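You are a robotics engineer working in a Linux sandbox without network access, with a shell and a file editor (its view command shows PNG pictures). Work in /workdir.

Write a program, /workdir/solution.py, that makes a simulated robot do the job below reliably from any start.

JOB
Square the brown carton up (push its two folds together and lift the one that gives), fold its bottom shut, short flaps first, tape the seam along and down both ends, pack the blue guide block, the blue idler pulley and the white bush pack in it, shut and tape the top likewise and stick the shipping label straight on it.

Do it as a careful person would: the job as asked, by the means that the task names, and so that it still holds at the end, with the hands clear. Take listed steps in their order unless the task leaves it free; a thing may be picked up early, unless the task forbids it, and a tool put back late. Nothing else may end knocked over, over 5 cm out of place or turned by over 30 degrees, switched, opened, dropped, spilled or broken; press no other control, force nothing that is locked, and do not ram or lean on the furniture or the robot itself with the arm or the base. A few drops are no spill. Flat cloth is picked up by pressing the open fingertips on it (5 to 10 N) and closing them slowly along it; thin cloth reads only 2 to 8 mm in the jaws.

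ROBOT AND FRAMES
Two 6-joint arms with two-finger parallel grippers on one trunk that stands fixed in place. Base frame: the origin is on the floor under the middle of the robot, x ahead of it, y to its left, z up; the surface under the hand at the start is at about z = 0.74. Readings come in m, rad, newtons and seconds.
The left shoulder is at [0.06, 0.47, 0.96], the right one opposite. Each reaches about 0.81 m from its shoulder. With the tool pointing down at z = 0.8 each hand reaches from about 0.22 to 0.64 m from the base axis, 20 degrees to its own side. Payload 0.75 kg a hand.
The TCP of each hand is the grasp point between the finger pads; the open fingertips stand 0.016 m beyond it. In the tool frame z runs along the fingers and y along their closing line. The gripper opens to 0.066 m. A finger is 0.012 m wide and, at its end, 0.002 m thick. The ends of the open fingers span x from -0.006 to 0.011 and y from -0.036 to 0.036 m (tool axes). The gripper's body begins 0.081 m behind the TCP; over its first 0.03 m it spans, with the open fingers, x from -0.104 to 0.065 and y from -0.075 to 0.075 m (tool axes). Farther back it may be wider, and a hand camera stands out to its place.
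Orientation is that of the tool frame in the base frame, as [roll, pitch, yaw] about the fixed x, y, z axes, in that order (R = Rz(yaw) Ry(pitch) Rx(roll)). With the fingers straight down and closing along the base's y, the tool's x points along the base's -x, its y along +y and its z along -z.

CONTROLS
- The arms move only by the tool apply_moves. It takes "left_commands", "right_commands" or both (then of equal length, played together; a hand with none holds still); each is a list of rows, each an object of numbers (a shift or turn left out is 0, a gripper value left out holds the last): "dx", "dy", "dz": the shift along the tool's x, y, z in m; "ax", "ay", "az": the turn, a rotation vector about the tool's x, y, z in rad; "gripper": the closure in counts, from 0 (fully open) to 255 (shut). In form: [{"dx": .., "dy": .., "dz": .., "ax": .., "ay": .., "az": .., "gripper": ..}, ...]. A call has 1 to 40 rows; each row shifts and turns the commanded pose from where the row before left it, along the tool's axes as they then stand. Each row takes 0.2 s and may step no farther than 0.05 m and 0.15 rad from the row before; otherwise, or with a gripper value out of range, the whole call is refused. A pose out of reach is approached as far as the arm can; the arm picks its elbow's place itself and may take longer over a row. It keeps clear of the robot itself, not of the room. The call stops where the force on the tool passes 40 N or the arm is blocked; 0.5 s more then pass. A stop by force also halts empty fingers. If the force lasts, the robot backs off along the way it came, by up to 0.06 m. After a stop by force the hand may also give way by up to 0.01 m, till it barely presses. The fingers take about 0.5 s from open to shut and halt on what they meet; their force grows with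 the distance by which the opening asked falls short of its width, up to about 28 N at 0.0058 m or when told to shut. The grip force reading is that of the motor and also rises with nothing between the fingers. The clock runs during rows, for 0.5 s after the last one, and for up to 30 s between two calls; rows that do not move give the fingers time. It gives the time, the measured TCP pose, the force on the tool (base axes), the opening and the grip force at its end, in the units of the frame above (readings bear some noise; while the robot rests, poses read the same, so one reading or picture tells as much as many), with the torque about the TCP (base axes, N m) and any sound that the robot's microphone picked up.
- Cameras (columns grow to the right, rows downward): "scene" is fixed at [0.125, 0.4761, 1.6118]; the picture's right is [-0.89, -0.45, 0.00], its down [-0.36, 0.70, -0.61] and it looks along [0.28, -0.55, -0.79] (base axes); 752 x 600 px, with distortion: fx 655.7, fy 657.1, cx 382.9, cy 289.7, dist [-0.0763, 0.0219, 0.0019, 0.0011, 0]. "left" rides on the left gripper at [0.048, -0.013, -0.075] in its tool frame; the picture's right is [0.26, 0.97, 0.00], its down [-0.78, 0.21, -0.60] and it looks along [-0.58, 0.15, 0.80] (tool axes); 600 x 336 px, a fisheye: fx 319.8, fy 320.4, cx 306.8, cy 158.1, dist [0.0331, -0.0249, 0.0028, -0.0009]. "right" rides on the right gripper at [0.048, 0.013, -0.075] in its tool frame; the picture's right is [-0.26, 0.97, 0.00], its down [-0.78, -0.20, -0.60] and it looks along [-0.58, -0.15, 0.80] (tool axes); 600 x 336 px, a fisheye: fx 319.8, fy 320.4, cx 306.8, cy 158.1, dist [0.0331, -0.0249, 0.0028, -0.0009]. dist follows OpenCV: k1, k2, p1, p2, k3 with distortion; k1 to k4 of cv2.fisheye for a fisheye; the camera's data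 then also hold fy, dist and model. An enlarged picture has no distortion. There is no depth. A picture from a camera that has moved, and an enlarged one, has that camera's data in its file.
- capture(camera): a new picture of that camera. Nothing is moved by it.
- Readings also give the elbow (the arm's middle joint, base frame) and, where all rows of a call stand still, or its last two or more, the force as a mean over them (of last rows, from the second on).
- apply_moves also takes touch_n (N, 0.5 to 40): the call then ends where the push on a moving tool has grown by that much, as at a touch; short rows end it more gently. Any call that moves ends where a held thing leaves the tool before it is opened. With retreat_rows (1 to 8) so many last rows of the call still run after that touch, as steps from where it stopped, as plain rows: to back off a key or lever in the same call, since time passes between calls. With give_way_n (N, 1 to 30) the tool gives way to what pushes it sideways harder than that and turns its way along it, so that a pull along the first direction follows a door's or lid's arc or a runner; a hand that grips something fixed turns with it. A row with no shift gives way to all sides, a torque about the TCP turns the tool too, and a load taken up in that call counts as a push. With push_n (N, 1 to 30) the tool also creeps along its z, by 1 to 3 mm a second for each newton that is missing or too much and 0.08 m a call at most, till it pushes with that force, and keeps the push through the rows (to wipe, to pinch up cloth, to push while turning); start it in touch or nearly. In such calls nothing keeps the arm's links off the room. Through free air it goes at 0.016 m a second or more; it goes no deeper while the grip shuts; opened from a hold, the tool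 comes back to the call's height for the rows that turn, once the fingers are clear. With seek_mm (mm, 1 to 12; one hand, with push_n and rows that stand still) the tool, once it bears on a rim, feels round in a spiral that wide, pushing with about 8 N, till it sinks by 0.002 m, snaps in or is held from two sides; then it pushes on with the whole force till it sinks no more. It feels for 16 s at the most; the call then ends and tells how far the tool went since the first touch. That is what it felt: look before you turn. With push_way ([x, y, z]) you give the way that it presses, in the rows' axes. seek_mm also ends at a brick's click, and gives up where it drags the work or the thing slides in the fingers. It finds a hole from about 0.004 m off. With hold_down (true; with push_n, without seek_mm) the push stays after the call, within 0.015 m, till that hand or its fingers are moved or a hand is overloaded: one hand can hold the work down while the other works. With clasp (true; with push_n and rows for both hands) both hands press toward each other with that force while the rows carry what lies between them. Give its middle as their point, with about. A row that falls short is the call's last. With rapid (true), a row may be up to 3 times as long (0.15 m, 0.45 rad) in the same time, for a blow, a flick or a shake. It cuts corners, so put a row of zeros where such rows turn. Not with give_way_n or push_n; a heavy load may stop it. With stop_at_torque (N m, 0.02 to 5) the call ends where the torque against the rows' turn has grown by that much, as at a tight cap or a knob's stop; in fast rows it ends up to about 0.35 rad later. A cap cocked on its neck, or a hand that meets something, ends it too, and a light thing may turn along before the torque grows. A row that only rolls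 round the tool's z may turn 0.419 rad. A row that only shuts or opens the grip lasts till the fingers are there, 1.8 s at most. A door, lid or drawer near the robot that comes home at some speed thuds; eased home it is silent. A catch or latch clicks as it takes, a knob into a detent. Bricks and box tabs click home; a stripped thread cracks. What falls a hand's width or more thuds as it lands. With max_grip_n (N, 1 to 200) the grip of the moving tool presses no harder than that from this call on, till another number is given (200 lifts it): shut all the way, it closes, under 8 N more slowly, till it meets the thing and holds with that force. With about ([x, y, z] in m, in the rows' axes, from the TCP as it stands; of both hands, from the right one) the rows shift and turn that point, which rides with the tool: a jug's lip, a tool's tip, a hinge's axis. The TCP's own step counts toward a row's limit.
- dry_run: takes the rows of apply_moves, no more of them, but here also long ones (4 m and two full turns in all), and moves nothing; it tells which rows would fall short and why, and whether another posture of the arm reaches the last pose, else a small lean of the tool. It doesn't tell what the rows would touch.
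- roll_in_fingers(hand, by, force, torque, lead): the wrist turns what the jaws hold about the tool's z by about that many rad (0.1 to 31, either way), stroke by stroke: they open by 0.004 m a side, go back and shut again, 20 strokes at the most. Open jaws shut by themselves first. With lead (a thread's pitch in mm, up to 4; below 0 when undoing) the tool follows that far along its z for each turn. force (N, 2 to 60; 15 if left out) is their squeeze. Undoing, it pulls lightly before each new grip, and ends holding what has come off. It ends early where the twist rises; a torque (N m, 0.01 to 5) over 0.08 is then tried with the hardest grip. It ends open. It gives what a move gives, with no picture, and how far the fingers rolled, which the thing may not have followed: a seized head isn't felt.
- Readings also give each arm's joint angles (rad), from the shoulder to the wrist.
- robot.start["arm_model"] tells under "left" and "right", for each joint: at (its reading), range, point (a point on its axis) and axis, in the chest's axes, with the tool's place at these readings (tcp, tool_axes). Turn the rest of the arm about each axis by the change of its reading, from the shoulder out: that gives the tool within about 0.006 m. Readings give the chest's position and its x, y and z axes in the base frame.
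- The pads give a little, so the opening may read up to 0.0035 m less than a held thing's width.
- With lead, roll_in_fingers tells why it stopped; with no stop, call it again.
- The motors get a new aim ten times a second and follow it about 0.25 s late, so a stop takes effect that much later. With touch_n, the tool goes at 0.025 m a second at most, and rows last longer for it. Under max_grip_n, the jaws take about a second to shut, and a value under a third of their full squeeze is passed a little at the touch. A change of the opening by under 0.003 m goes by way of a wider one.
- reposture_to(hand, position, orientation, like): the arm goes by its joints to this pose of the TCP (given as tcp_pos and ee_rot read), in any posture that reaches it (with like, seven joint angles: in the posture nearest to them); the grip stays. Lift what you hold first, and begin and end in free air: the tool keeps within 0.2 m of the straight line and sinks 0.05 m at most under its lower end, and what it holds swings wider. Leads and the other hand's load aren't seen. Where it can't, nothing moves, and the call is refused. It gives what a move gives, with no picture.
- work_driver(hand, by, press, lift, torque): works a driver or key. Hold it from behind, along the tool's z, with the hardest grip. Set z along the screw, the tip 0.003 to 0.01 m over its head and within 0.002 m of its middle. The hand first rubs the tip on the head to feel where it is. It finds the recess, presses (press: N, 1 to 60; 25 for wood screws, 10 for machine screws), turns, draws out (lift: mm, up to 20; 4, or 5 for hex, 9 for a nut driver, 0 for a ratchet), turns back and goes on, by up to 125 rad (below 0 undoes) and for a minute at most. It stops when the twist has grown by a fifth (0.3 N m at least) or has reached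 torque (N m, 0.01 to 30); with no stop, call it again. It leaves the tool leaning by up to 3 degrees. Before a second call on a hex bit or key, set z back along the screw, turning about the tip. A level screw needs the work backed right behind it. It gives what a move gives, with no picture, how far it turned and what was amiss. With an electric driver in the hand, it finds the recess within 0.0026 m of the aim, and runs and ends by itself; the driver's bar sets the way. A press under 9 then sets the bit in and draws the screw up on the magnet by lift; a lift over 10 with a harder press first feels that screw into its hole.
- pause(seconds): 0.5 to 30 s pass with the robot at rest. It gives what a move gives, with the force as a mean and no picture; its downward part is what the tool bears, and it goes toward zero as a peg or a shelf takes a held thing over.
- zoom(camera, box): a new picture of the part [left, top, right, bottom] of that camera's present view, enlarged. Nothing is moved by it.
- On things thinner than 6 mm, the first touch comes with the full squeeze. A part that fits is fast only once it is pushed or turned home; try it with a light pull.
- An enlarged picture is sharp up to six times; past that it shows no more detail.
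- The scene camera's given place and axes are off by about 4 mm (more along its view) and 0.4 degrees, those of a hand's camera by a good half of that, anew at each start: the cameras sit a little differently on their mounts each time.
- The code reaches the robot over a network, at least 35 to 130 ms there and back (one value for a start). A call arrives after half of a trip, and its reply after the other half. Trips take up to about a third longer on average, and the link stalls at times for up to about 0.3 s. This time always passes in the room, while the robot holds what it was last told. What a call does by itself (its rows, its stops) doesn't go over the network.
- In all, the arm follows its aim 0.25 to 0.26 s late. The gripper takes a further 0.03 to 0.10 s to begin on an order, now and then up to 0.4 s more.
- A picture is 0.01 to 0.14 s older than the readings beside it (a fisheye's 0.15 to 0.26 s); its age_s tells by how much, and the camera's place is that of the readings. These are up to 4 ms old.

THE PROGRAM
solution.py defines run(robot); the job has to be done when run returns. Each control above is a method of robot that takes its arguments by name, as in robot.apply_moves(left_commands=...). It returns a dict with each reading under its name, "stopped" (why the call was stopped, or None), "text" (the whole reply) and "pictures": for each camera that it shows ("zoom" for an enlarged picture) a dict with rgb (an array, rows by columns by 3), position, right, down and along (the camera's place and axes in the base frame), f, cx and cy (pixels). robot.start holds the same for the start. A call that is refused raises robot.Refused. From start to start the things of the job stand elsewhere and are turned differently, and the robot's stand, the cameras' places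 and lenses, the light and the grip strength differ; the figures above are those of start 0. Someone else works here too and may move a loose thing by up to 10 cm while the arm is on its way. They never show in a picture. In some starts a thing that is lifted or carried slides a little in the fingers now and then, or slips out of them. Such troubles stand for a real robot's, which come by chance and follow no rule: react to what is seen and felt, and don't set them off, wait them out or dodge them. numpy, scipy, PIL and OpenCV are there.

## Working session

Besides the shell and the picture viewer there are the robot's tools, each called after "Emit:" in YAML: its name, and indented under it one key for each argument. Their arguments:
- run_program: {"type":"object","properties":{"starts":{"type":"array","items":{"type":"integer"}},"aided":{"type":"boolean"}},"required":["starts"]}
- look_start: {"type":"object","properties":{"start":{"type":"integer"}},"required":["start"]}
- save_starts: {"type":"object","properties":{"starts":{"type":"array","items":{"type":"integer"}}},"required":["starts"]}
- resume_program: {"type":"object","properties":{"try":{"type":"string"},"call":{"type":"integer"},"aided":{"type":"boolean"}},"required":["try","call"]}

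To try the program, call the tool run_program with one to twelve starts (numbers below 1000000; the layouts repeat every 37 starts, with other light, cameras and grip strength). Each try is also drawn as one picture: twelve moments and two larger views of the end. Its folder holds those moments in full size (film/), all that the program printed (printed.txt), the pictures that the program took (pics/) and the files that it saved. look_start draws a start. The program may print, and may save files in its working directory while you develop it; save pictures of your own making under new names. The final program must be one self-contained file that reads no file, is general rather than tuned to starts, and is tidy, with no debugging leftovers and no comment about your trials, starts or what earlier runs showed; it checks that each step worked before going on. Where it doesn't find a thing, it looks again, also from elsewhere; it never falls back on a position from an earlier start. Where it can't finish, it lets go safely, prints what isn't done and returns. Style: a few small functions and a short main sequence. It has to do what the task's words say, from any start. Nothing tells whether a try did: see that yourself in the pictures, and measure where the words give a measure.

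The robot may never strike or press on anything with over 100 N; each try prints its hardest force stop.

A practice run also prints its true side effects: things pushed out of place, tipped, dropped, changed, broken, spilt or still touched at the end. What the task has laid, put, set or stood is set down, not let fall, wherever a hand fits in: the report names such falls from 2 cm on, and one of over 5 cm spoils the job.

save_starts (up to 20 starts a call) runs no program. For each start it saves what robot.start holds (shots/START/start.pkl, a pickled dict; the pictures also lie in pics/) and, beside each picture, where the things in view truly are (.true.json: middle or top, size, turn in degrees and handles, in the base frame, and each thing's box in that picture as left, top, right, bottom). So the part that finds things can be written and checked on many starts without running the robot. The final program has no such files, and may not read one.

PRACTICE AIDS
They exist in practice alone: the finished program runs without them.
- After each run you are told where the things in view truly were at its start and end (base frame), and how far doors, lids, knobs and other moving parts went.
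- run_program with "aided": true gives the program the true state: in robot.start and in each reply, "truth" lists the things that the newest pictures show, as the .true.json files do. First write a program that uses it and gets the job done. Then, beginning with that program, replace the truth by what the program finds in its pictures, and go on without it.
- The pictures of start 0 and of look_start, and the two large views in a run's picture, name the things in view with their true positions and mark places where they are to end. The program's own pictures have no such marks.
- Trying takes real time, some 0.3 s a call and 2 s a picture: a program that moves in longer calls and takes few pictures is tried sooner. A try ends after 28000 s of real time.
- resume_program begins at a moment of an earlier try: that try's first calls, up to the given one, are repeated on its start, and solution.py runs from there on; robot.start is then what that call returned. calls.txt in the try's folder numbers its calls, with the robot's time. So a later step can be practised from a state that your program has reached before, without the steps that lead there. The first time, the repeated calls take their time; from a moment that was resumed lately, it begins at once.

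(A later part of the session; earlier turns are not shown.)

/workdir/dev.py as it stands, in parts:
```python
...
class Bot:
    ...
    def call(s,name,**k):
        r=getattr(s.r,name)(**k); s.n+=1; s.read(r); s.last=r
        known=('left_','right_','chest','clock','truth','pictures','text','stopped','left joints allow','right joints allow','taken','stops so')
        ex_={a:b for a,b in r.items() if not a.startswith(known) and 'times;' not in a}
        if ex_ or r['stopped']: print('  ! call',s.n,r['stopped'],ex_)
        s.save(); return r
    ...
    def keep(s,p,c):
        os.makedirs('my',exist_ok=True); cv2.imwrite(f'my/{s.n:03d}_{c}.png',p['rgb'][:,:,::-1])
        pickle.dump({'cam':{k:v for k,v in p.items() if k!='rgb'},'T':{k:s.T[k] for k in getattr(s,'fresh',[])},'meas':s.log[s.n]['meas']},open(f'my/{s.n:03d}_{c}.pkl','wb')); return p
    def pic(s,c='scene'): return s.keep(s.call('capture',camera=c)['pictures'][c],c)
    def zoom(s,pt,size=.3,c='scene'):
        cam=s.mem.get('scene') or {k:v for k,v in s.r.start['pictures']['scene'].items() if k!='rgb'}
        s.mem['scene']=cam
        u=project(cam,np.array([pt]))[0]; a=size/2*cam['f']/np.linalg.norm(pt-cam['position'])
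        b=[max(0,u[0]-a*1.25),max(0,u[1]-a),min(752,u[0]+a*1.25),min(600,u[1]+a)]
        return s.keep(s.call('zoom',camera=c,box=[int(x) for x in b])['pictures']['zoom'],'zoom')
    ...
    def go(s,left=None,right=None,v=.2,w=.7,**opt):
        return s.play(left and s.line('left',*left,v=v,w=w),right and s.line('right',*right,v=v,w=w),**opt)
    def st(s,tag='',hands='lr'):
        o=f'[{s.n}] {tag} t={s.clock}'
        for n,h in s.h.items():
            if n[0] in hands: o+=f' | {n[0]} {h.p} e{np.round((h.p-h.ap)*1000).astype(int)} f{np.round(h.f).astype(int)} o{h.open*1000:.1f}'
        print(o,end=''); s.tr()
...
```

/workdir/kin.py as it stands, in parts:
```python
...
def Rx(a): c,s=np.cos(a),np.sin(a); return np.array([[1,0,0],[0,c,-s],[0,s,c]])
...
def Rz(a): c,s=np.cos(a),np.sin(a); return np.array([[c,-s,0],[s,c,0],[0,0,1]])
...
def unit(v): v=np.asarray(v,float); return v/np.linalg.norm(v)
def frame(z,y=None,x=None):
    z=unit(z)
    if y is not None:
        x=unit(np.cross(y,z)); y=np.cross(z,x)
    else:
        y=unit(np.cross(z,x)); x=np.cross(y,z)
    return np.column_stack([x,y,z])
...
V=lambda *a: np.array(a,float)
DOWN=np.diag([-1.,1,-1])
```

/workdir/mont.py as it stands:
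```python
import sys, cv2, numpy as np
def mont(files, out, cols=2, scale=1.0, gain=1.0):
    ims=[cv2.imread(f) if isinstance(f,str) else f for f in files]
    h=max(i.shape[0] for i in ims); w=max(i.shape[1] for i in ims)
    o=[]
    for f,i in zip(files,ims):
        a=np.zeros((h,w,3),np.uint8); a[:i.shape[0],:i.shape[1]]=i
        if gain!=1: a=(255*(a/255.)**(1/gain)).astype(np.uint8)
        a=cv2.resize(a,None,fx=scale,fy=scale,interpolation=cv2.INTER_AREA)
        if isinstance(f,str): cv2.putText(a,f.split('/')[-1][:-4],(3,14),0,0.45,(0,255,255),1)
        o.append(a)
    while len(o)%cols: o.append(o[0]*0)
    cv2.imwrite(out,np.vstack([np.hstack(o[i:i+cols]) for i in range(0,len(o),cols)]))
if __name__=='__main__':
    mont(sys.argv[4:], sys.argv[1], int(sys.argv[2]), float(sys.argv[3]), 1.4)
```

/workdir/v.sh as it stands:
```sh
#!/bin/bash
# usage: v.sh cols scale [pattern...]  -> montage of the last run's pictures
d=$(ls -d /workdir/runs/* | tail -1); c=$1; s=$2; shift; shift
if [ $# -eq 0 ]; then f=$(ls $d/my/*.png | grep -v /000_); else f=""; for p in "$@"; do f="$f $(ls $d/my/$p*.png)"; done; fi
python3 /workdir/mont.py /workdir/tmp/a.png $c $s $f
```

Emit:
resume_program:
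  try: "008_start6"
  call: 10
  aided: true

```text
start 6: the program ran to its end; ended at 25 s after 17 calls; force stops 0; side effects: carton right is still touched; picture: runs/010_start6/film.png
truly, at the start (base frame, m): brown carton middle [0.47, -0.165, 0.742], turned -90.0 degrees; blue guide block middle [0.43, 0.058, 0.754], turned 64.0 degrees; brown carton inside top [0.425, -0.165, 0.828], turned -90.0 degrees; blue idler pulley middle [0.343, 0.202, 0.753], turned 3.0 degrees; white bush pack middle [0.459, 0.184, 0.755], turned -126.0 degrees; shipping label middle [0.585, 0.07, 0.815], turned -90.0 degrees; brown carton left bottom flap middle [0.38, -0.13, 0.749], turned to 0.0 degrees (shut 90.0, open 0.0); brown carton front bottom flap middle [0.376, -0.165, 0.742], turned to 0.0 degrees (shut 90.0, open 0.0); brown carton left wall middle [0.47, -0.13, 0.749], turned to 2.0 degrees (shut 90.0, open 0.0); brown carton back bottom flap middle [0.376, -0.335, 0.752], turned to 0.0 degrees (shut 90.0, open 0.0); label feeder middle [0.611, 0.07, 0.777], turned -90.0 degrees; brown carton right bottom flap middle [0.38, -0.37, 0.745], turned to -0.0 degrees (shut 90.0, open 0.0); brown carton back wall middle [0.47, -0.335, 0.752], turned to 178.0 degrees (shut 90.0, open 0.0); brown carton left top flap middle [0.56, -0.13, 0.749], turned to 0.0 degrees (shut 90.0, open 0.0); brown carton front top flap middle [0.564, -0.165, 0.742], turned to 0.0 degrees (shut 90.0, open 0.0); brown carton right wall middle [0.47, -0.37, 0.745], turned to 2.0 degrees (shut 90.0, open 0.0)
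truly, at the end (base frame, m): brown carton middle [0.48, -0.11, 0.742], turned -91.0 degrees; blue guide block middle [0.43, 0.058, 0.754], turned 64.0 degrees; brown carton inside top [0.435, -0.109, 0.829], turned -91.0 degrees; blue idler pulley middle [0.343, 0.202, 0.753], turned 3.0 degrees; white bush pack middle [0.459, 0.184, 0.755], turned -126.0 degrees; shipping label middle [0.589, 0.066, 0.815], turned -87.0 degrees; brown carton left wall middle [0.481, -0.075, 0.749], turned to 2.0 degrees (shut 90.0, open 0.0); brown carton right wall middle [0.475, -0.315, 0.745], turned to 2.0 degrees (shut 90.0, open 0.0); brown carton left top flap middle [0.571, -0.077, 0.749], turned to 0.1 degrees (shut 90.0, open 0.0); brown carton back wall middle [0.476, -0.28, 0.752], turned to 178.0 degrees (shut 90.0, open 0.0); brown carton front top flap middle [0.574, -0.112, 0.742], turned to 0.0 degrees (shut 90.0, open 0.0); brown carton right top flap middle [0.565, -0.317, 0.745], turned to -0.0 degrees (shut 90.0, open 0.0); brown carton left bottom flap middle [0.391, -0.073, 0.749], turned to 0.0 degrees (shut 90.0, open 0.0); brown carton right bottom flap middle [0.385, -0.313, 0.745], turned to -0.0 degrees (shut 90.0, open 0.0); brown carton back top flap middle [0.57, -0.282, 0.752], turned to 0.0 degrees (shut 90.0, open 0.0); brown carton front bottom flap middle [0.386, -0.108, 0.742], turned to 0.1 degrees (shut 90.0, open 0.0)
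truly, parts that move: brown carton left bottom flap turns from 90 (shut) to 0 (open) degrees: 0 at the start, 0 to 0 on the way, 0 at the end; brown carton front bottom flap turns from 90 (shut) to 0 (open) degrees: 0 at the start, 0 to 0.1 on the way, 0.1 at the end; brown carton left wall turns from 90 (shut) to 0 (open) degrees: 2 at the start, 2 to 2 on the way, 2 at the end; brown carton back bottom flap turns from 90 (shut) to 0 (open) degrees: 0 at the start, 0 to 0 on the way, 0 at the end; brown carton right bottom flap turns from 90 (shut) to 0 (open) degrees: -0 at the start, -0 to -0 on the way, -0 at the end; brown carton back wall turns from 90 (shut) to 0 (open) degrees: 178 at the start, 178 to 178 on the way, 178 at the end; brown carton left top flap turns from 90 (shut) to 0 (open) degrees: 0 at the start, 0 to 0.1 on the way, 0.1 at the end; brown carton front top flap turns from 90 (shut) to 0 (open) degrees: 0 at the start, 0 to 0 on the way, 0 at the end
.742] y-90 t0 lw=2 rw=2
[14] 3 t=14.9 | l [ 0.49  -0.024  0.764] e[20 14  9] f[-4 12  8] o49.9 | r [ 0.477 -0.421  0.762] e[  5 -28   1] f[ -1 -12   9] o51.0 || C[0.473, -0.153, 0.742] y-90 t0 lw=2 rw=2
[15] 4 t=15.9 | l [ 0.494 -0.024  0.764] e[24 17  9] f[-4 14  9] o49.9 | r [ 0.478 -0.421  0.762] e[  5 -36   1] f[ -4 -14  10] o51.6 || C[0.473, -0.153, 0.742] y-90 t0 lw=2 rw=2
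[16] 5 t=16.9 | l [ 0.497 -0.024  0.764] e[27 20  9] f[-4 15  9] o49.9 | r [ 0.478 -0.421  0.762] e[  6 -43   1] f[ -6 -17  12] o51.9 || C[0.473, -0.153, 0.742] y-90 t0 lw=2 rw=2
[17] 6 t=17.9 | l [ 0.501 -0.023  0.764] e[31 24  9] f[-6 16 11] o49.9 | r [ 0.479 -0.42   0.762] e[  6 -51   1] f[ -7 -20  13] o52.2 || C[0.473, -0.152, 0.742] y-90 t0 lw=2 rw=2
  ! call 18 stopped in row 2 (right hand): the arm was blocked (hand on something outside); the commanded pose is now the measured one {}
[18] 7 t=19.1 | l [ 0.504 -0.022  0.764] e[0 0 0] f[-1  2  2] o49.6 | r [ 0.481 -0.421  0.762] e[0 0 0] f[0 0 0] o50.2 || C[0.474, -0.152, 0.742] y-90 t0 lw=2 rw=2
[19] 8 t=20.1 | l [ 0.504 -0.023  0.765] e[0 2 1] f[-11  10   2] o49.3 | r [ 0.481 -0.421  0.762] e[ 0 -8  0] f[-1 -2  1] o50.5 || C[0.474, -0.152, 0.742] y-90 t0 lw=2 rw=2
[20] 9 t=21.1 | l [ 0.504 -0.024  0.765] e[1 5 1] f[-13  12   4] o49.0 | r [ 0.482 -0.421  0.762] e[  1 -16   0] f[-1 -6  0] o50.8 || C[0.475, -0.152, 0.742] y-90 t0 lw=2 rw=2
  ! ik left [ 0.504 -0.031  0.764] [ 0.741  1.203  0.     0.624  0.445  0.956 -0.993] 0.592 0.04
[21] 10 t=22.1 | l [ 0.506 -0.025  0.766] e[2 7 1] f[-15  17   6] o49.0 | r [ 0.483 -0.421  0.762] e[  2 -24   0] f[-2 -9  3] o51.0 || C[0.475, -0.152, 0.742] y-90 t0 lw=2 rw=2
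  ! ik left [ 0.504 -0.034  0.764] [ 0.745  1.219  0.     0.591  0.439  0.97  -0.981] 0.594 0.05
[22] 11 t=23.1 | l [ 0.507 -0.025  0.766] e[3 9 1] f[-16  18   7] o49.0 | r [ 0.484 -0.421  0.761] e[  3 -32  -1] f[ -4 -12   5] o51.3 || C[0.476, -0.152, 0.742] y-90 t0 lw=2 rw=2
  ! ik left [ 0.504 -0.037  0.764] [ 0.748  1.237  0.     0.556  0.432  0.985 -0.968] 0.596 0.06
[23] 12 t=24.1 | l [ 0.509 -0.026  0.766] e[ 5 11  2] f[-12  15   8] o49.0 | r [ 0.484 -0.421  0.761] e[  4 -40  -1] f[ -4 -14   6] o51.6 || C[0.478, -0.153, 0.742] y-90 t0 lw=2 rw=2
  ! ik left [ 0.504 -0.04   0.764] [ 0.752  1.256  0.     0.515  0.425  1.002 -0.953] 0.598 0.06
[24] 13 t=25.1 | l [ 0.508 -0.036  0.774] e[ 4  4 10] f[-8  7  2] o49.9 | r [ 0.481 -0.383  0.763] e[  1 -10   0] f[-3  1  0] o50.2 || C[0.48, -0.112, 0.742] y-91 t0 fb=0 lw=2 rw=2
```

```bash
cd /workdir; head -3 runs/009*/calls.txt; tail -2 runs/009*/calls.txt; cat > solution.py <<'EOF'
import sys; sys.path.insert(0,'/workdir')
from dev import *
def run(robot):
    b=Bot(robot,('008_start6',15))
    d=unit(V(0,np.cos(14*D),-np.sin(14*D)))
    b.go(right=[(b.Rr.ap+d*.06,)],v=.03)
    for i in range(12):
        r=b.go(right=[(b.Rr.ap+d*.005,)],left=[(b.L.ap+(-.002,-.002,0),)],v=.02); b.st(i)
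        if b.T['left wall']['now']>6 or r['stopped']: break
    b.pic(); b.pic('right');b.pic('left')
EOF
```

```text
1 3.0 s apply_moves
2 3.1 s capture
3 6.6 s apply_moves
29 28.6 s capture
30 28.7 s capture
```

Emit:
resume_program:
  try: "008_start6"
  call: 15
  aided: true

```text
start 6: the program ran to its end; ended at 29 s after 13 calls; force stops 0; side effects: carton back is still touched; carton left is still touched; ship label is still touched; carton right is still touched; picture: runs/011_start6/film.png
truly, at the start (base frame, m): brown carton middle [0.47, -0.165, 0.742], turned -90.0 degrees; blue guide block middle [0.43, 0.058, 0.754], turned 64.0 degrees; brown carton inside top [0.425, -0.165, 0.828], turned -90.0 degrees; blue idler pulley middle [0.343, 0.202, 0.753], turned 3.0 degrees; white bush pack middle [0.459, 0.184, 0.755], turned -126.0 degrees; shipping label middle [0.585, 0.07, 0.815], turned -90.0 degrees; brown carton left bottom flap middle [0.38, -0.13, 0.749], turned to 0.0 degrees (shut 90.0, open 0.0); brown carton front bottom flap middle [0.376, -0.165, 0.742], turned to 0.0 degrees (shut 90.0, open 0.0); brown carton left wall middle [0.47, -0.13, 0.749], turned to 2.0 degrees (shut 90.0, open 0.0); brown carton back bottom flap middle [0.376, -0.335, 0.752], turned to 0.0 degrees (shut 90.0, open 0.0); label feeder middle [0.611, 0.07, 0.777], turned -90.0 degrees; brown carton right bottom flap middle [0.38, -0.37, 0.745], turned to -0.0 degrees (shut 90.0, open 0.0); brown carton back wall middle [0.47, -0.335, 0.752], turned to 178.0 degrees (shut 90.0, open 0.0); brown carton left top flap middle [0.56, -0.13, 0.749], turned to 0.0 degrees (shut 90.0, open 0.0); brown carton front top flap middle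 [0.564, -0.165, 0.742], turned to 0.0 degrees (shut 90.0, open 0.0); brown carton right wall middle [0.47, -0.37, 0.745], turned to 2.0 degrees (shut 90.0, open 0.0)
truly, at the end (base frame, m): brown carton middle [0.478, -0.14, 0.778], turned -90.0 degrees; blue guide block middle [0.43, 0.058, 0.754], turned 64.0 degrees; brown carton inside top [0.435, -0.115, 0.862], turned -90.0 degrees; blue idler pulley middle [0.343, 0.202, 0.753], turned 3.0 degrees; white bush pack middle [0.459, 0.184, 0.755], turned -126.0 degrees; shipping label middle [0.585, 0.07, 0.815], turned -90.0 degrees; brown carton right wall middle [0.479, -0.336, 0.841], turned to 2.0 degrees (shut 90.0, open 0.0); brown carton back wall middle [0.479, -0.3, 0.837], turned to 178.0 degrees (shut 90.0, open 0.0); brown carton left wall middle [0.478, -0.105, 0.774], turned to 2.0 degrees (shut 90.0, open 0.0); brown carton back top flap middle [0.573, -0.3, 0.835], turned to 0.0 degrees (shut 90.0, open 0.0); brown carton right bottom flap middle [0.389, -0.335, 0.843], turned to -0.0 degrees (shut 90.0, open 0.0); brown carton left top flap middle [0.568, -0.105, 0.772], turned to -0.4 degrees (shut 90.0, open 0.0); brown carton back bottom flap middle [0.385, -0.3, 0.839], turned to 0.0 degrees (shut 90.0, open 0.0); brown carton left bottom flap middle [0.388, -0.105, 0.776], turned to 0.0 degrees (shut 90.0, open 0.0); brown carton front top flap middle [0.572, -0.14, 0.776], turned to 0.8 degrees (shut 90.0, open 0.0); label feeder middle [0.611, 0.07, 0.777], turned -90.0 degrees
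truly, parts that move: brown carton left bottom flap turns from 90 (shut) to 0 (open) degrees: 0 at the start, 0 to 0 on the way, 0 at the end; brown carton front bottom flap turns from 90 (shut) to 0 (open) degrees: 0 at the start, 0 to 0 on the way, 0 at the end; brown carton left wall turns from 90 (shut) to 0 (open) degrees: 2 at the start, 2 to 2 on the way, 2 at the end; brown carton back bottom flap turns from 90 (shut) to 0 (open) degrees: 0 at the start, 0 to 0 on the way, 0 at the end; brown carton right bottom flap turns from 90 (shut) to 0 (open) degrees: -0 at the start, -0 to -0 on the way, -0 at the end; brown carton back wall turns from 90 (shut) to 0 (open) degrees: 178 at the start, 178 to 178 on the way, 178 at the end; brown carton left top flap turns from 90 (shut) to 0 (open) degrees: 0 at the start, -0.4 to 0 on the way, -0.4 at the end; brown carton front top flap turns from 90 (shut) to 0 (open) degrees: 0 at the start, 0 to 0.8 on the way, 0.8 at the end
[17] 0 t=20.0 | l [ 0.482 -0.02   0.764] e[14  8  9] f[-3  9  9] o49.9 | r [ 0.479 -0.358  0.848] e[  7 -23   2] f[-1 -9  4] o50.8 || C[0.474, -0.144, 0.78] y-91 t19 lw=2 rw=2
[18] 1 t=21.0 | l [ 0.483 -0.019  0.764] e[17 11  9] f[ 0  8 11] o49.9 | r [ 0.48  -0.358  0.847] e[  8 -28   2] f[ -1 -11   4] o51.0 || C[0.474, -0.143, 0.779] y-91 t18 lw=2 rw=2
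[19] 2 t=22.0 | l [ 0.484 -0.018  0.763] e[21 14  9] f[-3 12 11] o49.9 | r [ 0.481 -0.357  0.846] e[  9 -32   2] f[ -1 -12   4] o51.0 || C[0.475, -0.142, 0.779] y-91 t18 lw=2 rw=2
[20] 3 t=23.0 | l [ 0.485 -0.017  0.763] e[24 17  9] f[-2 12 12] o49.9 | r [ 0.483 -0.357  0.844] e[ 10 -37   2] f[ -2 -14   6] o51.3 || C[0.476, -0.141, 0.778] y-90 t18 lw=2 rw=2
[21] 4 t=23.9 | l [ 0.486 -0.017  0.764] e[26 19  9] f[-1 13 13] o49.9 | r [ 0.484 -0.357  0.844] e[ 12 -42   3] f[ -2 -17   5] o51.6 || C[0.476, -0.141, 0.778] y-90 t18 lw=2 rw=2
[22] 5 t=25.4 | l [ 0.487 -0.016  0.763] e[29 21  9] f[ 0 12 14] o49.9 | r [ 0.486 -0.357  0.842] e[ 14 -46   3] f[ -4 -18   6] o51.6 || C[0.477, -0.141, 0.778] y-90 t18 lw=2 rw=2
[23] 6 t=26.4 | l [ 0.487 -0.016  0.763] e[31 24  9] f[ 2 11 14] o49.9 | r [ 0.487 -0.357  0.841] e[ 15 -51   3] f[ -4 -22   9] o51.9 || C[0.477, -0.141, 0.778] y-90 t18 lw=2 rw=2
[24] 7 t=27.4 | l [ 0.487 -0.016  0.763] e[33 26  9] f[-2 14 15] o49.9 | r [ 0.489 -0.357  0.84 ] e[ 17 -56   3] f[ -5 -22   8] o52.5 || C[0.478, -0.14, 0.777] y-90 t17 lw=2 rw=2
  ! call 25 stopped in row 1 (right hand): the arm was blocked; the commanded pose is now the measured one {}
[25] 8 t=28.1 | l [ 0.488 -0.016  0.764] e[0 0 0] f[0 2 2] o49.9 | r [ 0.489 -0.358  0.84 ] e[0 0 0] f[-2 -1  1] o51.3 || C[0.478, -0.14, 0.778] y-90 t17 ft=0 lt=0 lw=2 rw=2
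```

```bash
cd /workdir; ./v.sh 2 1.2 027 028
```

```text
(no output)
```

View /workdir/tmp/a.png

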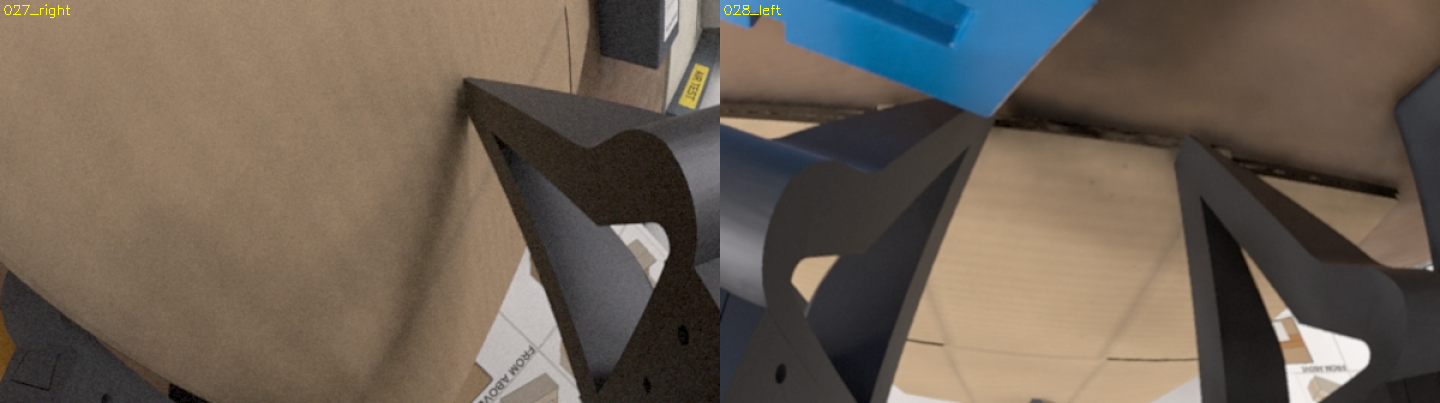

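```bash
cd /workdir; cat > solution.py <<'EOF'
import sys; sys.path.insert(0,'/workdir')
from dev import *
def run(robot):
    b=Bot(robot)
    b.go(left=[((.3,.47,1.0),DOWN)],right=[((.25,-.6,1.0),DOWN)]); b.pic(); b.st()
    x=.42
    RL=Rx(-24*D)@DOWN
    RR=Rx(18*D)@frame((0,0,-1),x=(0,1,0))
    tip=V(0,0,.016)
    pr=V(x,-.375,.741)-RR@tip
    pl=V(x,.065,.741)-RL@tip
    b.go(left=[(pl+(0,0,.06),RL,0)],right=[(pr+(0,0,.06),RR,0)]); b.st()
    b.go(left=[(pl,)],right=[(pr,)],v=.05); b.st()
    b.go(left=[(pl+(0,-.012,-.002),)],right=[(pr+(0,.035,0),)],v=.02); b.st()
    b.go(right=[(b.Rr.ap+(0,.012,.04),)],v=.02); b.st()
    for i in range(12):
        r=b.go(right=[(b.Rr.ap+(0,.005,.002),)],left=[(b.L.ap+(0,-.002,0),)],v=.02); b.st(i)
        if b.T['left wall']['now']>6 or r['stopped']: break
    b.pic(); b.pic('right');b.pic('left')
EOF
```

```text
(no output)
```

Emit:
run_program:
  starts: [14]
  aided: true

```text
start 14: the program ran to its end; ended at 21 s after 16 calls; force stops 0; side effects: carton is still touched; carton right is still touched; carton left is still touched; picture: runs/012_start14/film.png
truly, at the start (base frame, m): brown carton middle [0.42, -0.065, 0.742], turned -90.0 degrees; blue guide block middle [0.345, 0.125, 0.754], turned -87.0 degrees; brown carton inside top [0.375, -0.065, 0.828], turned -90.0 degrees; blue idler pulley middle [0.286, 0.278, 0.753], turned -169.0 degrees; white bush pack middle [0.446, 0.267, 0.755], turned -21.0 degrees; shipping label middle [0.535, 0.17, 0.815], turned -90.0 degrees; brown carton left bottom flap middle [0.33, -0.03, 0.749], turned to 0.0 degrees (shut 90.0, open 0.0); brown carton front bottom flap middle [0.326, -0.065, 0.742], turned to 0.0 degrees (shut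 90.0, open 0.0); brown carton left wall middle [0.42, -0.03, 0.749], turned to 2.0 degrees (shut 90.0, open 0.0); brown carton back bottom flap middle [0.326, -0.235, 0.752], turned to 0.0 degrees (shut 90.0, open 0.0); label feeder middle [0.561, 0.17, 0.777], turned -90.0 degrees; brown carton back wall middle [0.42, -0.235, 0.752], turned to 178.0 degrees (shut 90.0, open 0.0); brown carton left top flap middle [0.51, -0.03, 0.749], turned to 0.0 degrees (shut 90.0, open 0.0); brown carton front top flap middle [0.514, -0.065, 0.742], turned to 0.0 degrees (shut 90.0, open 0.0); brown carton back top flap middle [0.514, -0.235, 0.752], turned to 0.0 degrees (shut 90.0, open 0.0)
truly, at the end (base frame, m): brown carton middle [0.433, -0.052, 0.754], turned -90.0 degrees; blue guide block middle [0.345, 0.125, 0.754], turned -87.0 degrees; brown carton inside top [0.389, -0.042, 0.841], turned -90.0 degrees; white bush pack middle [0.446, 0.267, 0.755], turned -21.0 degrees; shipping label middle [0.535, 0.17, 0.815], turned -90.0 degrees; brown carton left wall middle [0.433, -0.016, 0.758], turned to 2.1 degrees (shut 90.0, open 0.0); brown carton left top flap middle [0.523, -0.016, 0.758], turned to 0.0 degrees (shut 90.0, open 0.0); brown carton left bottom flap middle [0.343, -0.016, 0.758], turned to 0.0 degrees (shut 90.0, open 0.0); red tape gun middle [0.434, -0.486, 0.769], turned 10.0 degrees; brown carton right bottom flap middle [0.343, -0.255, 0.779], turned to -0.0 degrees (shut 90.0, open 0.0); brown carton back wall middle [0.433, -0.22, 0.782], turned to 177.9 degrees (shut 90.0, open 0.0); brown carton right top flap middle [0.523, -0.255, 0.779], turned to -0.0 degrees (shut 90.0, open 0.0); brown carton front top flap middle [0.527, -0.052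, 0.754], turned to 0.0 degrees (shut 90.0, open 0.0); label feeder middle [0.561, 0.17, 0.777], turned -90.0 degrees; brown carton front bottom flap middle [0.339, -0.052, 0.754], turned to 0.0 degrees (shut 90.0, open 0.0); brown carton back bottom flap middle [0.339, -0.219, 0.782], turned to 0.0 degrees (shut 90.0, open 0.0)
truly, parts that move: brown carton left bottom flap turns from 90 (shut) to 0 (open) degrees: 0 at the start, 0 to 0 on the way, 0 at the end; brown carton front bottom flap turns from 90 (shut) to 0 (open) degrees: 0 at the start, 0 to 0 on the way, 0 at the end; brown carton left wall turns from 90 (shut) to 0 (open) degrees: 2 at the start, 2 to 2.1 on the way, 2.1 at the end; brown carton back bottom flap turns from 90 (shut) to 0 (open) degrees: 0 at the start, 0 to 0 on the way, 0 at the end; brown carton back wall turns from 90 (shut) to 0 (open) degrees: 178 at the start, 177.9 to 178 on the way, 177.9 at the end; brown carton left top flap turns from 90 (shut) to 0 (open) degrees: 0 at the start, 0 to 0 on the way, 0 at the end; brown carton front top flap turns from 90 (shut) to 0 (open) degrees: 0 at the start, 0 to 0 on the way, 0 at the end; brown carton back top flap turns from 90 (shut) to 0 (open) degrees: 0 at the start, 0 to 0 on the way, 0 at the end
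[2]  t=3.2 | l [0.302 0.47  1.002] e[2 0 2] f[3 0 1] o66.1 | r [ 0.248 -0.595  0.994] e[-2  5 -6] f[-1  1  0] o66.1 || C[0.42, -0.065, 0.742] y-90 t0
[3]  t=6.4 | l [0.417 0.074 0.815] e[-3  3 -1] f[-3  3  1] o0.0 | r [ 0.418 -0.379  0.819] e[-2  1  3] f[-3  0  1] o0.0 || C[0.42, -0.065, 0.742] y-90 t0 lw=2
[4]  t=8.3 | l [0.42  0.074 0.757] e[0 2 2] f[-2  1  1] o0.0 | r [ 0.424 -0.377  0.762] e[4 3 5] f[1 0 1] o0.0 || C[0.42, -0.065, 0.742] y-90 t0 lw=2
[5]  t=10.7 | l [0.428 0.071 0.753] e[ 8 12  0] f[-4  9  4] o0.0 | r [ 0.423 -0.36   0.757] e[  3 -15   0] f[-2 -8  0] o0.0 || C[0.424, -0.056, 0.742] y-91 t0 lw=2
[6]  t=13.5 | l [0.43  0.074 0.753] e[11 14  0] f[-4 10  6] o0.0 | r [ 0.421 -0.355  0.788] e[  1 -22  -8] f[  0 -12  -2] o0.0 || C[0.426, -0.054, 0.751] y-91 t4 lw=2
[7] 0 t=14.5 | l [0.431 0.075 0.753] e[11 17  0] f[-5 12  5] o0.0 | r [ 0.423 -0.354  0.79 ] e[  3 -26  -8] f[  0 -13  -2] o0.0 || C[0.427, -0.053, 0.752] y-91 t5 lw=2
[8] 1 t=15.5 | l [0.432 0.075 0.753] e[12 20  0] f[-6 15  6] o0.0 | r [ 0.425 -0.353  0.792] e[  5 -30  -9] f[  0 -14  -2] o0.0 || C[0.428, -0.052, 0.752] y-91 t5 lw=2
[9] 2 t=16.5 | l [0.433 0.076 0.753] e[13 22  0] f[-10  18  10] o0.0 | r [ 0.426 -0.353  0.794] e[  6 -35  -9] f[  0 -17  -2] o0.0 || C[0.429, -0.052, 0.753] y-91 t5 lw=2
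[10] 3 t=17.5 | l [0.434 0.076 0.753] e[14 24  0] f[-10  21  12] o0.0 | r [ 0.428 -0.352  0.795] e[  8 -40  -9] f[  0 -19  -1] o0.0 || C[0.43, -0.052, 0.753] y-91 t5 lw=2
[11] 4 t=18.5 | l [0.434 0.076 0.753] e[15 26 -1] f[-12  22  13] o0.0 | r [ 0.43  -0.352  0.797] e[ 10 -44  -9] f[  0 -20  -2] o0.0 || C[0.431, -0.052, 0.754] y-90 t6 lw=2
[12] 5 t=19.5 | l [0.435 0.076 0.753] e[15 28 -1] f[-12  23  14] o0.0 | r [ 0.432 -0.352  0.799] e[ 12 -49  -9] f[  0 -23   0] o0.0 || C[0.432, -0.052, 0.754] y-90 t6 lw=2
  ! call 13 stopped in row 2 (right hand): the arm was blocked; the commanded pose is now the measured one {}
[13] 6 t=20.7 | l [0.436 0.076 0.753] e[0 0 0] f[-1  2  4] o0.0 | r [ 0.433 -0.353  0.799] e[0 0 0] f[ 1 -1  0] o0.0 || C[0.433, -0.052, 0.754] y-90 t6 lw=2
```

```bash
cd /workdir; cat > solution.py <<'EOF'
import sys; sys.path.insert(0,'/workdir')
from dev import *
def run(robot):
    b=Bot(robot)
    b.go(left=[((.3,.55,1.0),DOWN)],right=[((.25,-.6,1.0),DOWN)]); b.pic(); b.st()
    gun=lambda: print('   gun',{k:v for k,v in b.T['red tape gun'].items() if k in ('centre','yaw','tilt','handles','foot_top_z')})
    gun(); G=b.T['red tape gun']; Z=Rz(G['yaw']*D)
    p=V(*G['handles'][0])+Z@V(.045,0,-.004); R=Z@DOWN
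    b.go(right=[(p+(0,0,.08),R,.05),(p,None,None,.06)]); b.st('','r')
    b.go(right=[(None,None,0),(None,)]); b.st('','r'); gun(); b.zoom(p,.2)
    b.go(right=[(p+(0,0,.1),)],v=.05); b.st('','r'); gun(); b.zoom(p+(0,0,.1),.3); b.pic('right')
    b.call('pause',seconds=5); b.st('','r'); print(b.Rr.f,b.Rr.t); gun()
    b.go(right=[(p+(0,-.18,.1),),(p+(0,-.18,0.003),None,None,.05)],v=.1); b.st('','r'); gun()
    b.go(right=[(None,None,.05),(None,),(p+(0,-.18,.1),)]); b.pic(); gun()
EOF
```

```text
(no output)
```

Emit:
run_program:
  starts: [14]
  aided: true

```text
start 14: the program ran to its end; ended at 24 s after 12 calls; force stops 0; side effects: none; picture: runs/013_start14/film.png
truly, at the start (base frame, m): brown carton middle [0.42, -0.065, 0.742], turned -90.0 degrees; blue guide block middle [0.345, 0.125, 0.754], turned -87.0 degrees; brown carton inside top [0.375, -0.065, 0.828], turned -90.0 degrees; blue idler pulley middle [0.286, 0.278, 0.753], turned -169.0 degrees; white bush pack middle [0.446, 0.267, 0.755], turned -21.0 degrees; shipping label middle [0.535, 0.17, 0.815], turned -90.0 degrees; brown carton left bottom flap middle [0.33, -0.03, 0.749], turned to 0.0 degrees (shut 90.0, open 0.0); brown carton front bottom flap middle [0.326, -0.065, 0.742], turned to 0.0 degrees (shut 90.0, open 0.0); brown carton left wall middle [0.42, -0.03, 0.749], turned to 2.0 degrees (shut 90.0, open 0.0); brown carton back bottom flap middle [0.326, -0.235, 0.752], turned to 0.0 degrees (shut 90.0, open 0.0); label feeder middle [0.561, 0.17, 0.777], turned -90.0 degrees; brown carton back wall middle [0.42, -0.235, 0.752], turned to 178.0 degrees (shut 90.0, open 0.0); brown carton left top flap middle [0.51, -0.03, 0.749], turned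 to 0.0 degrees (shut 90.0, open 0.0); brown carton front top flap middle [0.514, -0.065, 0.742], turned to 0.0 degrees (shut 90.0, open 0.0); brown carton back top flap middle [0.514, -0.235, 0.752], turned to 0.0 degrees (shut 90.0, open 0.0)
truly, at the end (base frame, m): brown carton middle [0.42, -0.065, 0.742], turned -90.0 degrees; blue guide block middle [0.345, 0.125, 0.754], turned -87.0 degrees; brown carton inside top [0.375, -0.065, 0.828], turned -90.0 degrees; blue idler pulley middle [0.286, 0.278, 0.753], turned -169.0 degrees; white bush pack middle [0.446, 0.267, 0.755], turned -21.0 degrees; shipping label middle [0.535, 0.17, 0.815], turned -90.0 degrees; red tape gun middle [0.435, -0.658, 0.769], turned 11.0 degrees; brown carton right wall middle [0.42, -0.27, 0.745], turned to 2.0 degrees (shut 90.0, open 0.0); brown carton right bottom flap middle [0.33, -0.27, 0.745], turned to -0.0 degrees (shut 90.0, open 0.0)
truly, parts that move: brown carton left bottom flap turns from 90 (shut) to 0 (open) degrees: 0 at the start, 0 to 0 on the way, 0 at the end; brown carton front bottom flap turns from 90 (shut) to 0 (open) degrees: 0 at the start, 0 to 0 on the way, 0 at the end; brown carton left wall turns from 90 (shut) to 0 (open) degrees: 2 at the start, 2 to 2 on the way, 2 at the end; brown carton back bottom flap turns from 90 (shut) to 0 (open) degrees: 0 at the start, 0 to 0 on the way, 0 at the end; brown carton back wall turns from 90 (shut) to 0 (open) degrees: 178 at the start, 178 to 178 on the way, 178 at the end; brown carton left top flap turns from 90 (shut) to 0 (open) degrees: 0 at the start, 0 to 0 on the way, 0 at the end; brown carton front top flap turns from 90 (shut) to 0 (open) degrees: 0 at the start, 0 to 0 on the way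, 0 at the end; brown carton back top flap turns from 90 (shut) to 0 (open) degrees: 0 at the start, 0 to 0 on the way, 0 at the end
[2]  t=3.2 | l [0.3   0.551 0.999] e[ 0  1 -1] f[4 1 2] o66.1 | r [ 0.248 -0.595  0.994] e[-2  5 -6] f[-1  1  0] o66.1 || C[0.42, -0.065, 0.742] y-90 t0
   gun {'centre': [0.434, -0.486, 0.769], 'yaw': 10.0, 'tilt': 0, 'foot_top_z': [0.74, 0.798], 'handles': [[0.345, -0.519, 0.769]]}
[3]  t=6.6 | r [ 0.39  -0.507  0.766] e[1 4 1] f[2 0 0] o49.9 || C[0.42, -0.065, 0.742] y-90 t0
[4]  t=7.8 | r [ 0.39  -0.508  0.766] e[1 3 1] f[ 1 -1  4] o21.7 || C[0.42, -0.065, 0.742] y-90 t0
   gun {'centre': [0.434, -0.482, 0.769], 'yaw': 9.0, 'tilt': 0, 'foot_top_z': [0.74, 0.798], 'handles': [[0.344, -0.514, 0.769]]}
[6]  t=10.5 | r [ 0.383 -0.507  0.855] e[ -6   4 -10] f[ 0  0 -7] o21.7 || C[0.42, -0.065, 0.742] y-90 t0
   gun {'centre': [0.426, -0.48, 0.833], 'yaw': 12.0, 'tilt': 27, 'foot_top_z': [0.737, 0.93], 'handles': [[0.347, -0.514, 0.875]]}
[9]  t=16.4 | r [ 0.384 -0.507  0.856] e[-5  4 -9] f[ 0  0 -6] o21.7 || C[0.42, -0.065, 0.742] y-90 t0 rw=2
[ 0.4  0.  -6.1] [-0.09  0.16  0.03]
   gun {'centre': [0.427, -0.481, 0.834], 'yaw': 12.0, 'tilt': 28, 'foot_top_z': [0.737, 0.932], 'handles': [[0.349, -0.514, 0.877]]}
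[10]  t=20.8 | r [ 0.391 -0.688  0.766] e[ 2  4 -2] f[0 0 4] o21.7 || C[0.42, -0.065, 0.742] y-90 t0 rw=2
   gun {'centre': [0.435, -0.658, 0.77], 'yaw': 11.0, 'tilt': 1, 'foot_top_z': [0.739, 0.8], 'handles': [[0.346, -0.693, 0.769]]}
   gun {'centre': [0.435, -0.658, 0.769], 'yaw': 11.0, 'tilt': 0, 'foot_top_z': [0.74, 0.798], 'handles': [[0.346, -0.693, 0.769]]}
```

```bash
cd /workdir; ./v.sh 3 .7 00
```

```text
(no output)
```

View /workdir/tmp/a.png

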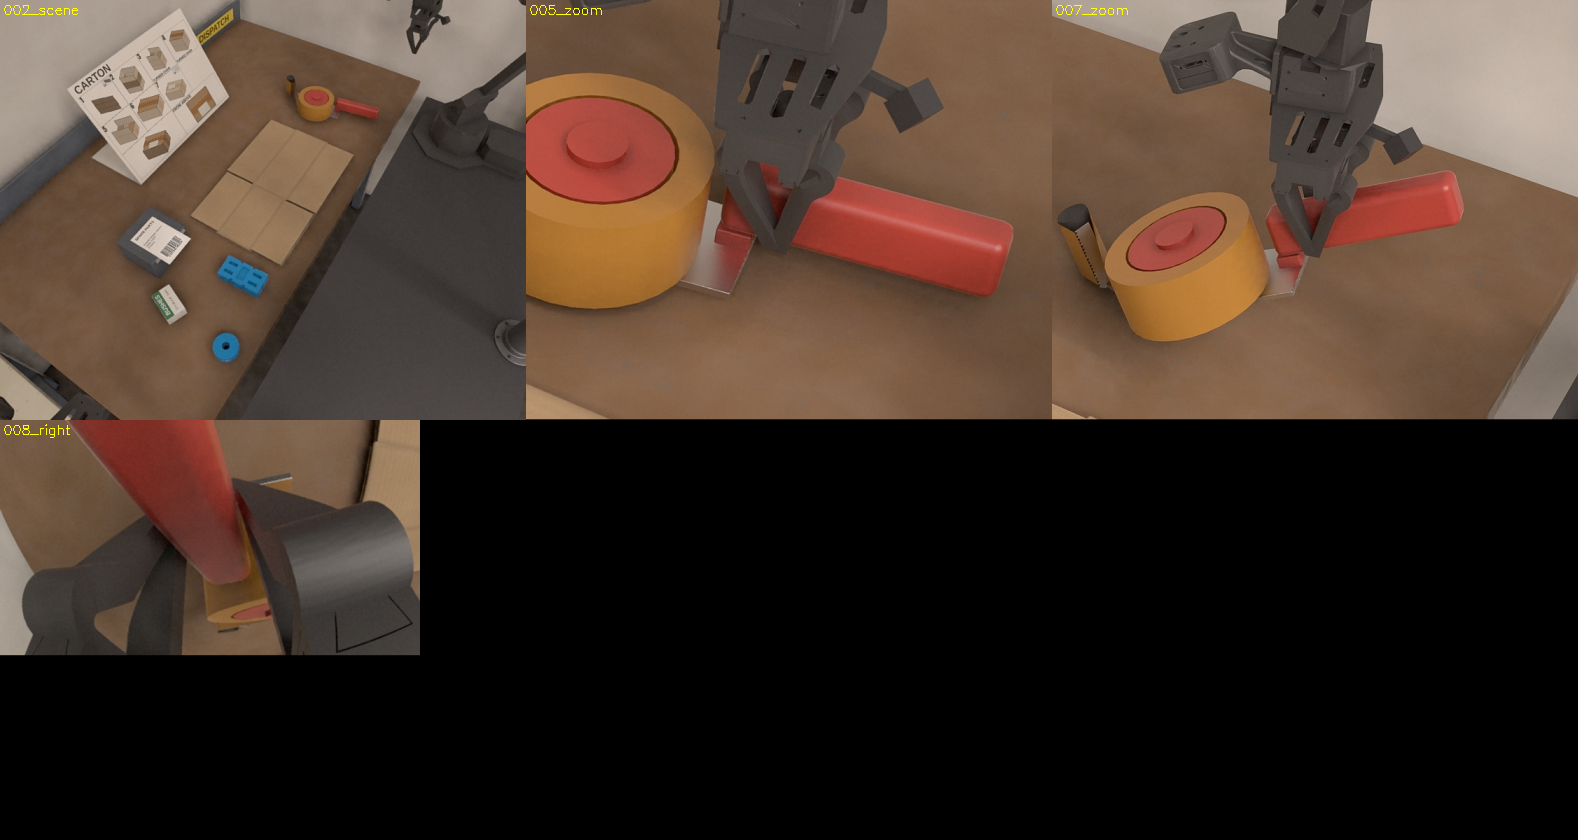

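```bash
cd /workdir; cat > solution.py <<'EOF'
import sys; sys.path.insert(0,'/workdir')
from dev import *
def run(robot):
    b=Bot(robot,('013_start14',12))
    x=.42
    RL=Rx(-38*D)@DOWN
    RR=Rx(40*D)@DOWN
    pl=V(x,.062,.742)-RL@V(0,0,.016)
    b.go(left=[(pl+(0,0,.06),RL,0)],right=[((x,-.42,.8),RR,0)]); b.pic(); b.st()
    b.call('zoom',camera='right',box=[200,20,400,130])
    for g in (.012,.009,.015,.006):
        pr=V(x,-.385,.739)-RR@V(0,-g/2-.002,.016)
        b.go(left=[(pl,)],right=[(pr,RR,g)],v=.05); b.st(g)
        b.go(left=[(pl+(0,-.012,-.002),)],right=[(pr+(0,.035,0),)],v=.02); b.st()
        b.keep(b.call('zoom',camera='right',box=[240,50,380,130])['pictures']['zoom'],'z')
        b.go(right=[(b.Rr.ap+(0,.012,.04),)],v=.02)
        for i in range(3):
            r=b.go(right=[(b.Rr.ap+(-.003,.009,.004),)],left=[(b.L.ap+(-.004,-.005,0),)],v=.02)
            if b.T['left wall']['now']>6 or r['stopped']: break
        b.st(b.T['left wall']['now'])
        if b.T['left wall']['now']>6: break
        b.go(right=[(b.Rr.ap+(0,-.025,-.05),),(pr,)],left=[(pl,)],v=.05)
    b.pic(); b.keep(b.call('zoom',camera='left',box=[240,50,380,130])['pictures']['zoom'],'z')
EOF
```

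```text
(no output)
```

Emit:
resume_program:
  try: "013_start14"
  call: 12
  aided: true

```text
start 14: the program ran to its end; ended at 83 s after 37 calls; force stops 0; side effects: none; picture: runs/014_start14/film.png
truly, at the start (base frame, m): brown carton middle [0.42, -0.065, 0.742], turned -90.0 degrees; blue guide block middle [0.345, 0.125, 0.754], turned -87.0 degrees; brown carton inside top [0.375, -0.065, 0.828], turned -90.0 degrees; blue idler pulley middle [0.286, 0.278, 0.753], turned -169.0 degrees; white bush pack middle [0.446, 0.267, 0.755], turned -21.0 degrees; shipping label middle [0.535, 0.17, 0.815], turned -90.0 degrees; brown carton left bottom flap middle [0.33, -0.03, 0.749], turned to 0.0 degrees (shut 90.0, open 0.0); brown carton front bottom flap middle [0.326, -0.065, 0.742], turned to 0.0 degrees (shut 90.0, open 0.0); brown carton left wall middle [0.42, -0.03, 0.749], turned to 2.0 degrees (shut 90.0, open 0.0); brown carton back bottom flap middle [0.326, -0.235, 0.752], turned to 0.0 degrees (shut 90.0, open 0.0); label feeder middle [0.561, 0.17, 0.777], turned -90.0 degrees; brown carton back wall middle [0.42, -0.235, 0.752], turned to 178.0 degrees (shut 90.0, open 0.0); brown carton left top flap middle [0.51, -0.03, 0.749], turned to 0.0 degrees (shut 90.0, open 0.0); brown carton front top flap middle [0.514, -0.065, 0.742], turned to 0.0 degrees (shut 90.0, open 0.0); brown carton back top flap middle [0.514, -0.235, 0.752], turned to 0.0 degrees (shut 90.0, open 0.0)
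truly, at the end (base frame, m): brown carton middle [0.431, -0.058, 0.742], turned -95.0 degrees; blue guide block middle [0.345, 0.125, 0.754], turned -87.0 degrees; brown carton inside top [0.387, -0.054, 0.828], turned -95.0 degrees; blue idler pulley middle [0.286, 0.278, 0.753], turned -169.0 degrees; white bush pack middle [0.446, 0.267, 0.755], turned -21.0 degrees; shipping label middle [0.535, 0.17, 0.815], turned -90.0 degrees; brown carton left wall middle [0.434, -0.023, 0.749], turned to 2.0 degrees (shut 90.0, open 0.0); brown carton right wall middle [0.415, -0.262, 0.745], turned to 2.0 degrees (shut 90.0, open 0.0); brown carton left bottom flap middle [0.344, -0.016, 0.749], turned to 0.0 degrees (shut 90.0, open 0.0); brown carton back wall middle [0.418, -0.227, 0.752], turned to 178.0 degrees (shut 90.0, open 0.0); brown carton right bottom flap middle [0.325, -0.255, 0.745], turned to 0.0 degrees (shut 90.0, open 0.0); brown carton left top flap middle [0.524, -0.03, 0.749], turned to 0.0 degrees (shut 90.0, open 0.0); brown carton front bottom flap middle [0.338, -0.051, 0.742], turned to 0.1 degrees (shut 90.0, open 0.0); brown carton back top flap middle [0.511, -0.235, 0.752], turned to 0.0 degrees (shut 90.0, open 0.0); label feeder middle [0.561, 0.17, 0.777], turned -90.0 degrees; brown carton back bottom flap middle [0.324, -0.22, 0.752], turned to 0.0 degrees (shut 90.0, open 0.0)
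truly, parts that move: brown carton left bottom flap turns from 90 (shut) to 0 (open) degrees: 0 at the start, 0 to 0 on the way, 0 at the end; brown carton front bottom flap turns from 90 (shut) to 0 (open) degrees: 0 at the start, 0 to 0.2 on the way, 0.1 at the end; brown carton left wall turns from 90 (shut) to 0 (open) degrees: 2 at the start, 2 to 2 on the way, 2 at the end; brown carton back bottom flap turns from 90 (shut) to 0 (open) degrees: 0 at the start, 0 to 0 on the way, 0 at the end; brown carton back wall turns from 90 (shut) to 0 (open) degrees: 178 at the start, 178 to 178 on the way, 178 at the end; brown carton left top flap turns from 90 (shut) to 0 (open) degrees: 0 at the start, 0 to 0 on the way, 0 at the end; brown carton front top flap turns from 90 (shut) to 0 (open) degrees: 0 at the start, 0 to 0.1 on the way, 0.1 at the end; brown carton back top flap turns from 90 (shut) to 0 (open) degrees: 0 at the start, 0 to 0 on the way, 0 at the end
[14]  t=27.1 | l [0.418 0.076 0.816] e[-2  4  1] f[-2  3  1] o0.0 | r [ 0.42  -0.419  0.802] e[0 1 2] f[0 0 2] o0.0 || C[0.42, -0.065, 0.742] y-90 t0 lw=2
[16] 0.012 t=29.1 | l [0.42  0.074 0.755] e[0 3 0] f[-1  1  2] o0.0 | r [ 0.422 -0.386  0.761] e[2 4 4] f[ 1 -1  2] o11.9 || C[0.42, -0.065, 0.742] y-90 t0 lw=2 rw=2
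[17]  t=32.2 | l [0.424 0.066 0.753] e[4 6 0] f[-2  5  1] o0.0 | r [ 0.423 -0.357  0.76 ] e[ 3 -3  4] f[ 0 -3  1] o14.5 || C[0.422, -0.061, 0.742] y-90 t0 lw=2 rw=2
[22] 2.0 t=39.8 | l [0.429 0.069 0.752] e[21 24 -1] f[-6 16 14] o0.0 | r [ 0.423 -0.35   0.803] e[ 12 -35  -5] f[  2 -19   0] o13.9 || C[0.425, -0.058, 0.755] y-91 t6 lw=2 rw=2
[24] 0.009 t=43.9 | l [0.423 0.074 0.752] e[ 3  2 -3] f[ 1 -1 -1] o0.0 | r [ 0.418 -0.383  0.759] e[-2  7  4] f[-1  1  1] o13.6 || C[0.427, -0.087, 0.742] y-92 t0 fb=0 lw=2 rw=2
[25]  t=46.3 | l [0.423 0.065 0.755] e[4 5 3] f[-3  4  3] o0.0 | r [ 0.422 -0.359  0.758] e[ 2 -4  3] f[-2 -5  5] o13.0 || C[0.427, -0.062, 0.742] y-91 t0 fb=0 lw=2 rw=2
[30] 2.0 t=52.9 | l [0.433 0.071 0.754] e[25 26  1] f[-5 18  9] o0.0 | r [ 0.423 -0.35   0.804] e[ 12 -34  -3] f[  2 -19   0] o11.9 || C[0.433, -0.057, 0.755] y-93 t6 fb=0 lw=2 rw=2
  ! call 31 stopped in row 11 (right hand): the held thing left the tool; the commanded pose is now the measured one {}
[32] 0.015 t=57.0 | l [0.427 0.076 0.752] e[ 7  4 -2] f[4 0 0] o0.0 | r [ 0.419 -0.387  0.761] e[-1  1  3] f[-3  0  1] o15.1 || C[0.426, -0.052, 0.742] y-93 t0 fb=0 lw=2 rw=2
[33]  t=59.4 | l [0.423 0.065 0.755] e[3 5 2] f[-2  5  2] o0.0 | r [ 0.424 -0.359  0.76 ] e[ 4 -6  3] f[ 0 -3 -1] o15.7 || C[0.426, -0.062, 0.743] y-92 t0 fb=0 lw=2 rw=2
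[38] 2.0 t=66.5 | l [0.43  0.068 0.754] e[22 23  1] f[-6 16  9] o0.0 | r [ 0.422 -0.347  0.806] e[ 11 -33  -3] f[  2 -17  -1] o17.1 || C[0.43, -0.059, 0.756] y-93 t7 lw=2 rw=2
[40] 0.006 t=70.6 | l [0.421 0.071 0.752] e[ 1  0 -2] f[ 2 -2 -2] o0.0 | r [ 0.418 -0.387  0.759] e[-2  5  4] f[-2  1  2] o17.4 || C[0.43, -0.094, 0.742] y-94 t0 lw=2 rw=2
[41]  t=73.0 | l [0.42  0.061 0.756] e[0 1 3] f[-2  4  2] o0.0 | r [ 0.423 -0.359  0.758] e[ 3 -3  4] f[ 3 -3  2] o17.1 || C[0.432, -0.066, 0.742] y-93 t0 fb=0 lw=2 rw=2
[46] 2.0 t=79.6 | l [0.428 0.065 0.756] e[20 20  3] f[-8 18 10] o0.0 | r [ 0.423 -0.353  0.803] e[ 12 -35  -3] f[  2 -18   0] o15.1 || C[0.437, -0.063, 0.755] y-94 t6 fb=0 lw=2 rw=2
  ! call 47 stopped in row 11 (right hand): the held thing left the tool; the commanded pose is now the measured one {}
```

```bash
cd /workdir; ./v.sh 3 .8 '*_z'
```

```text
(no output)
```

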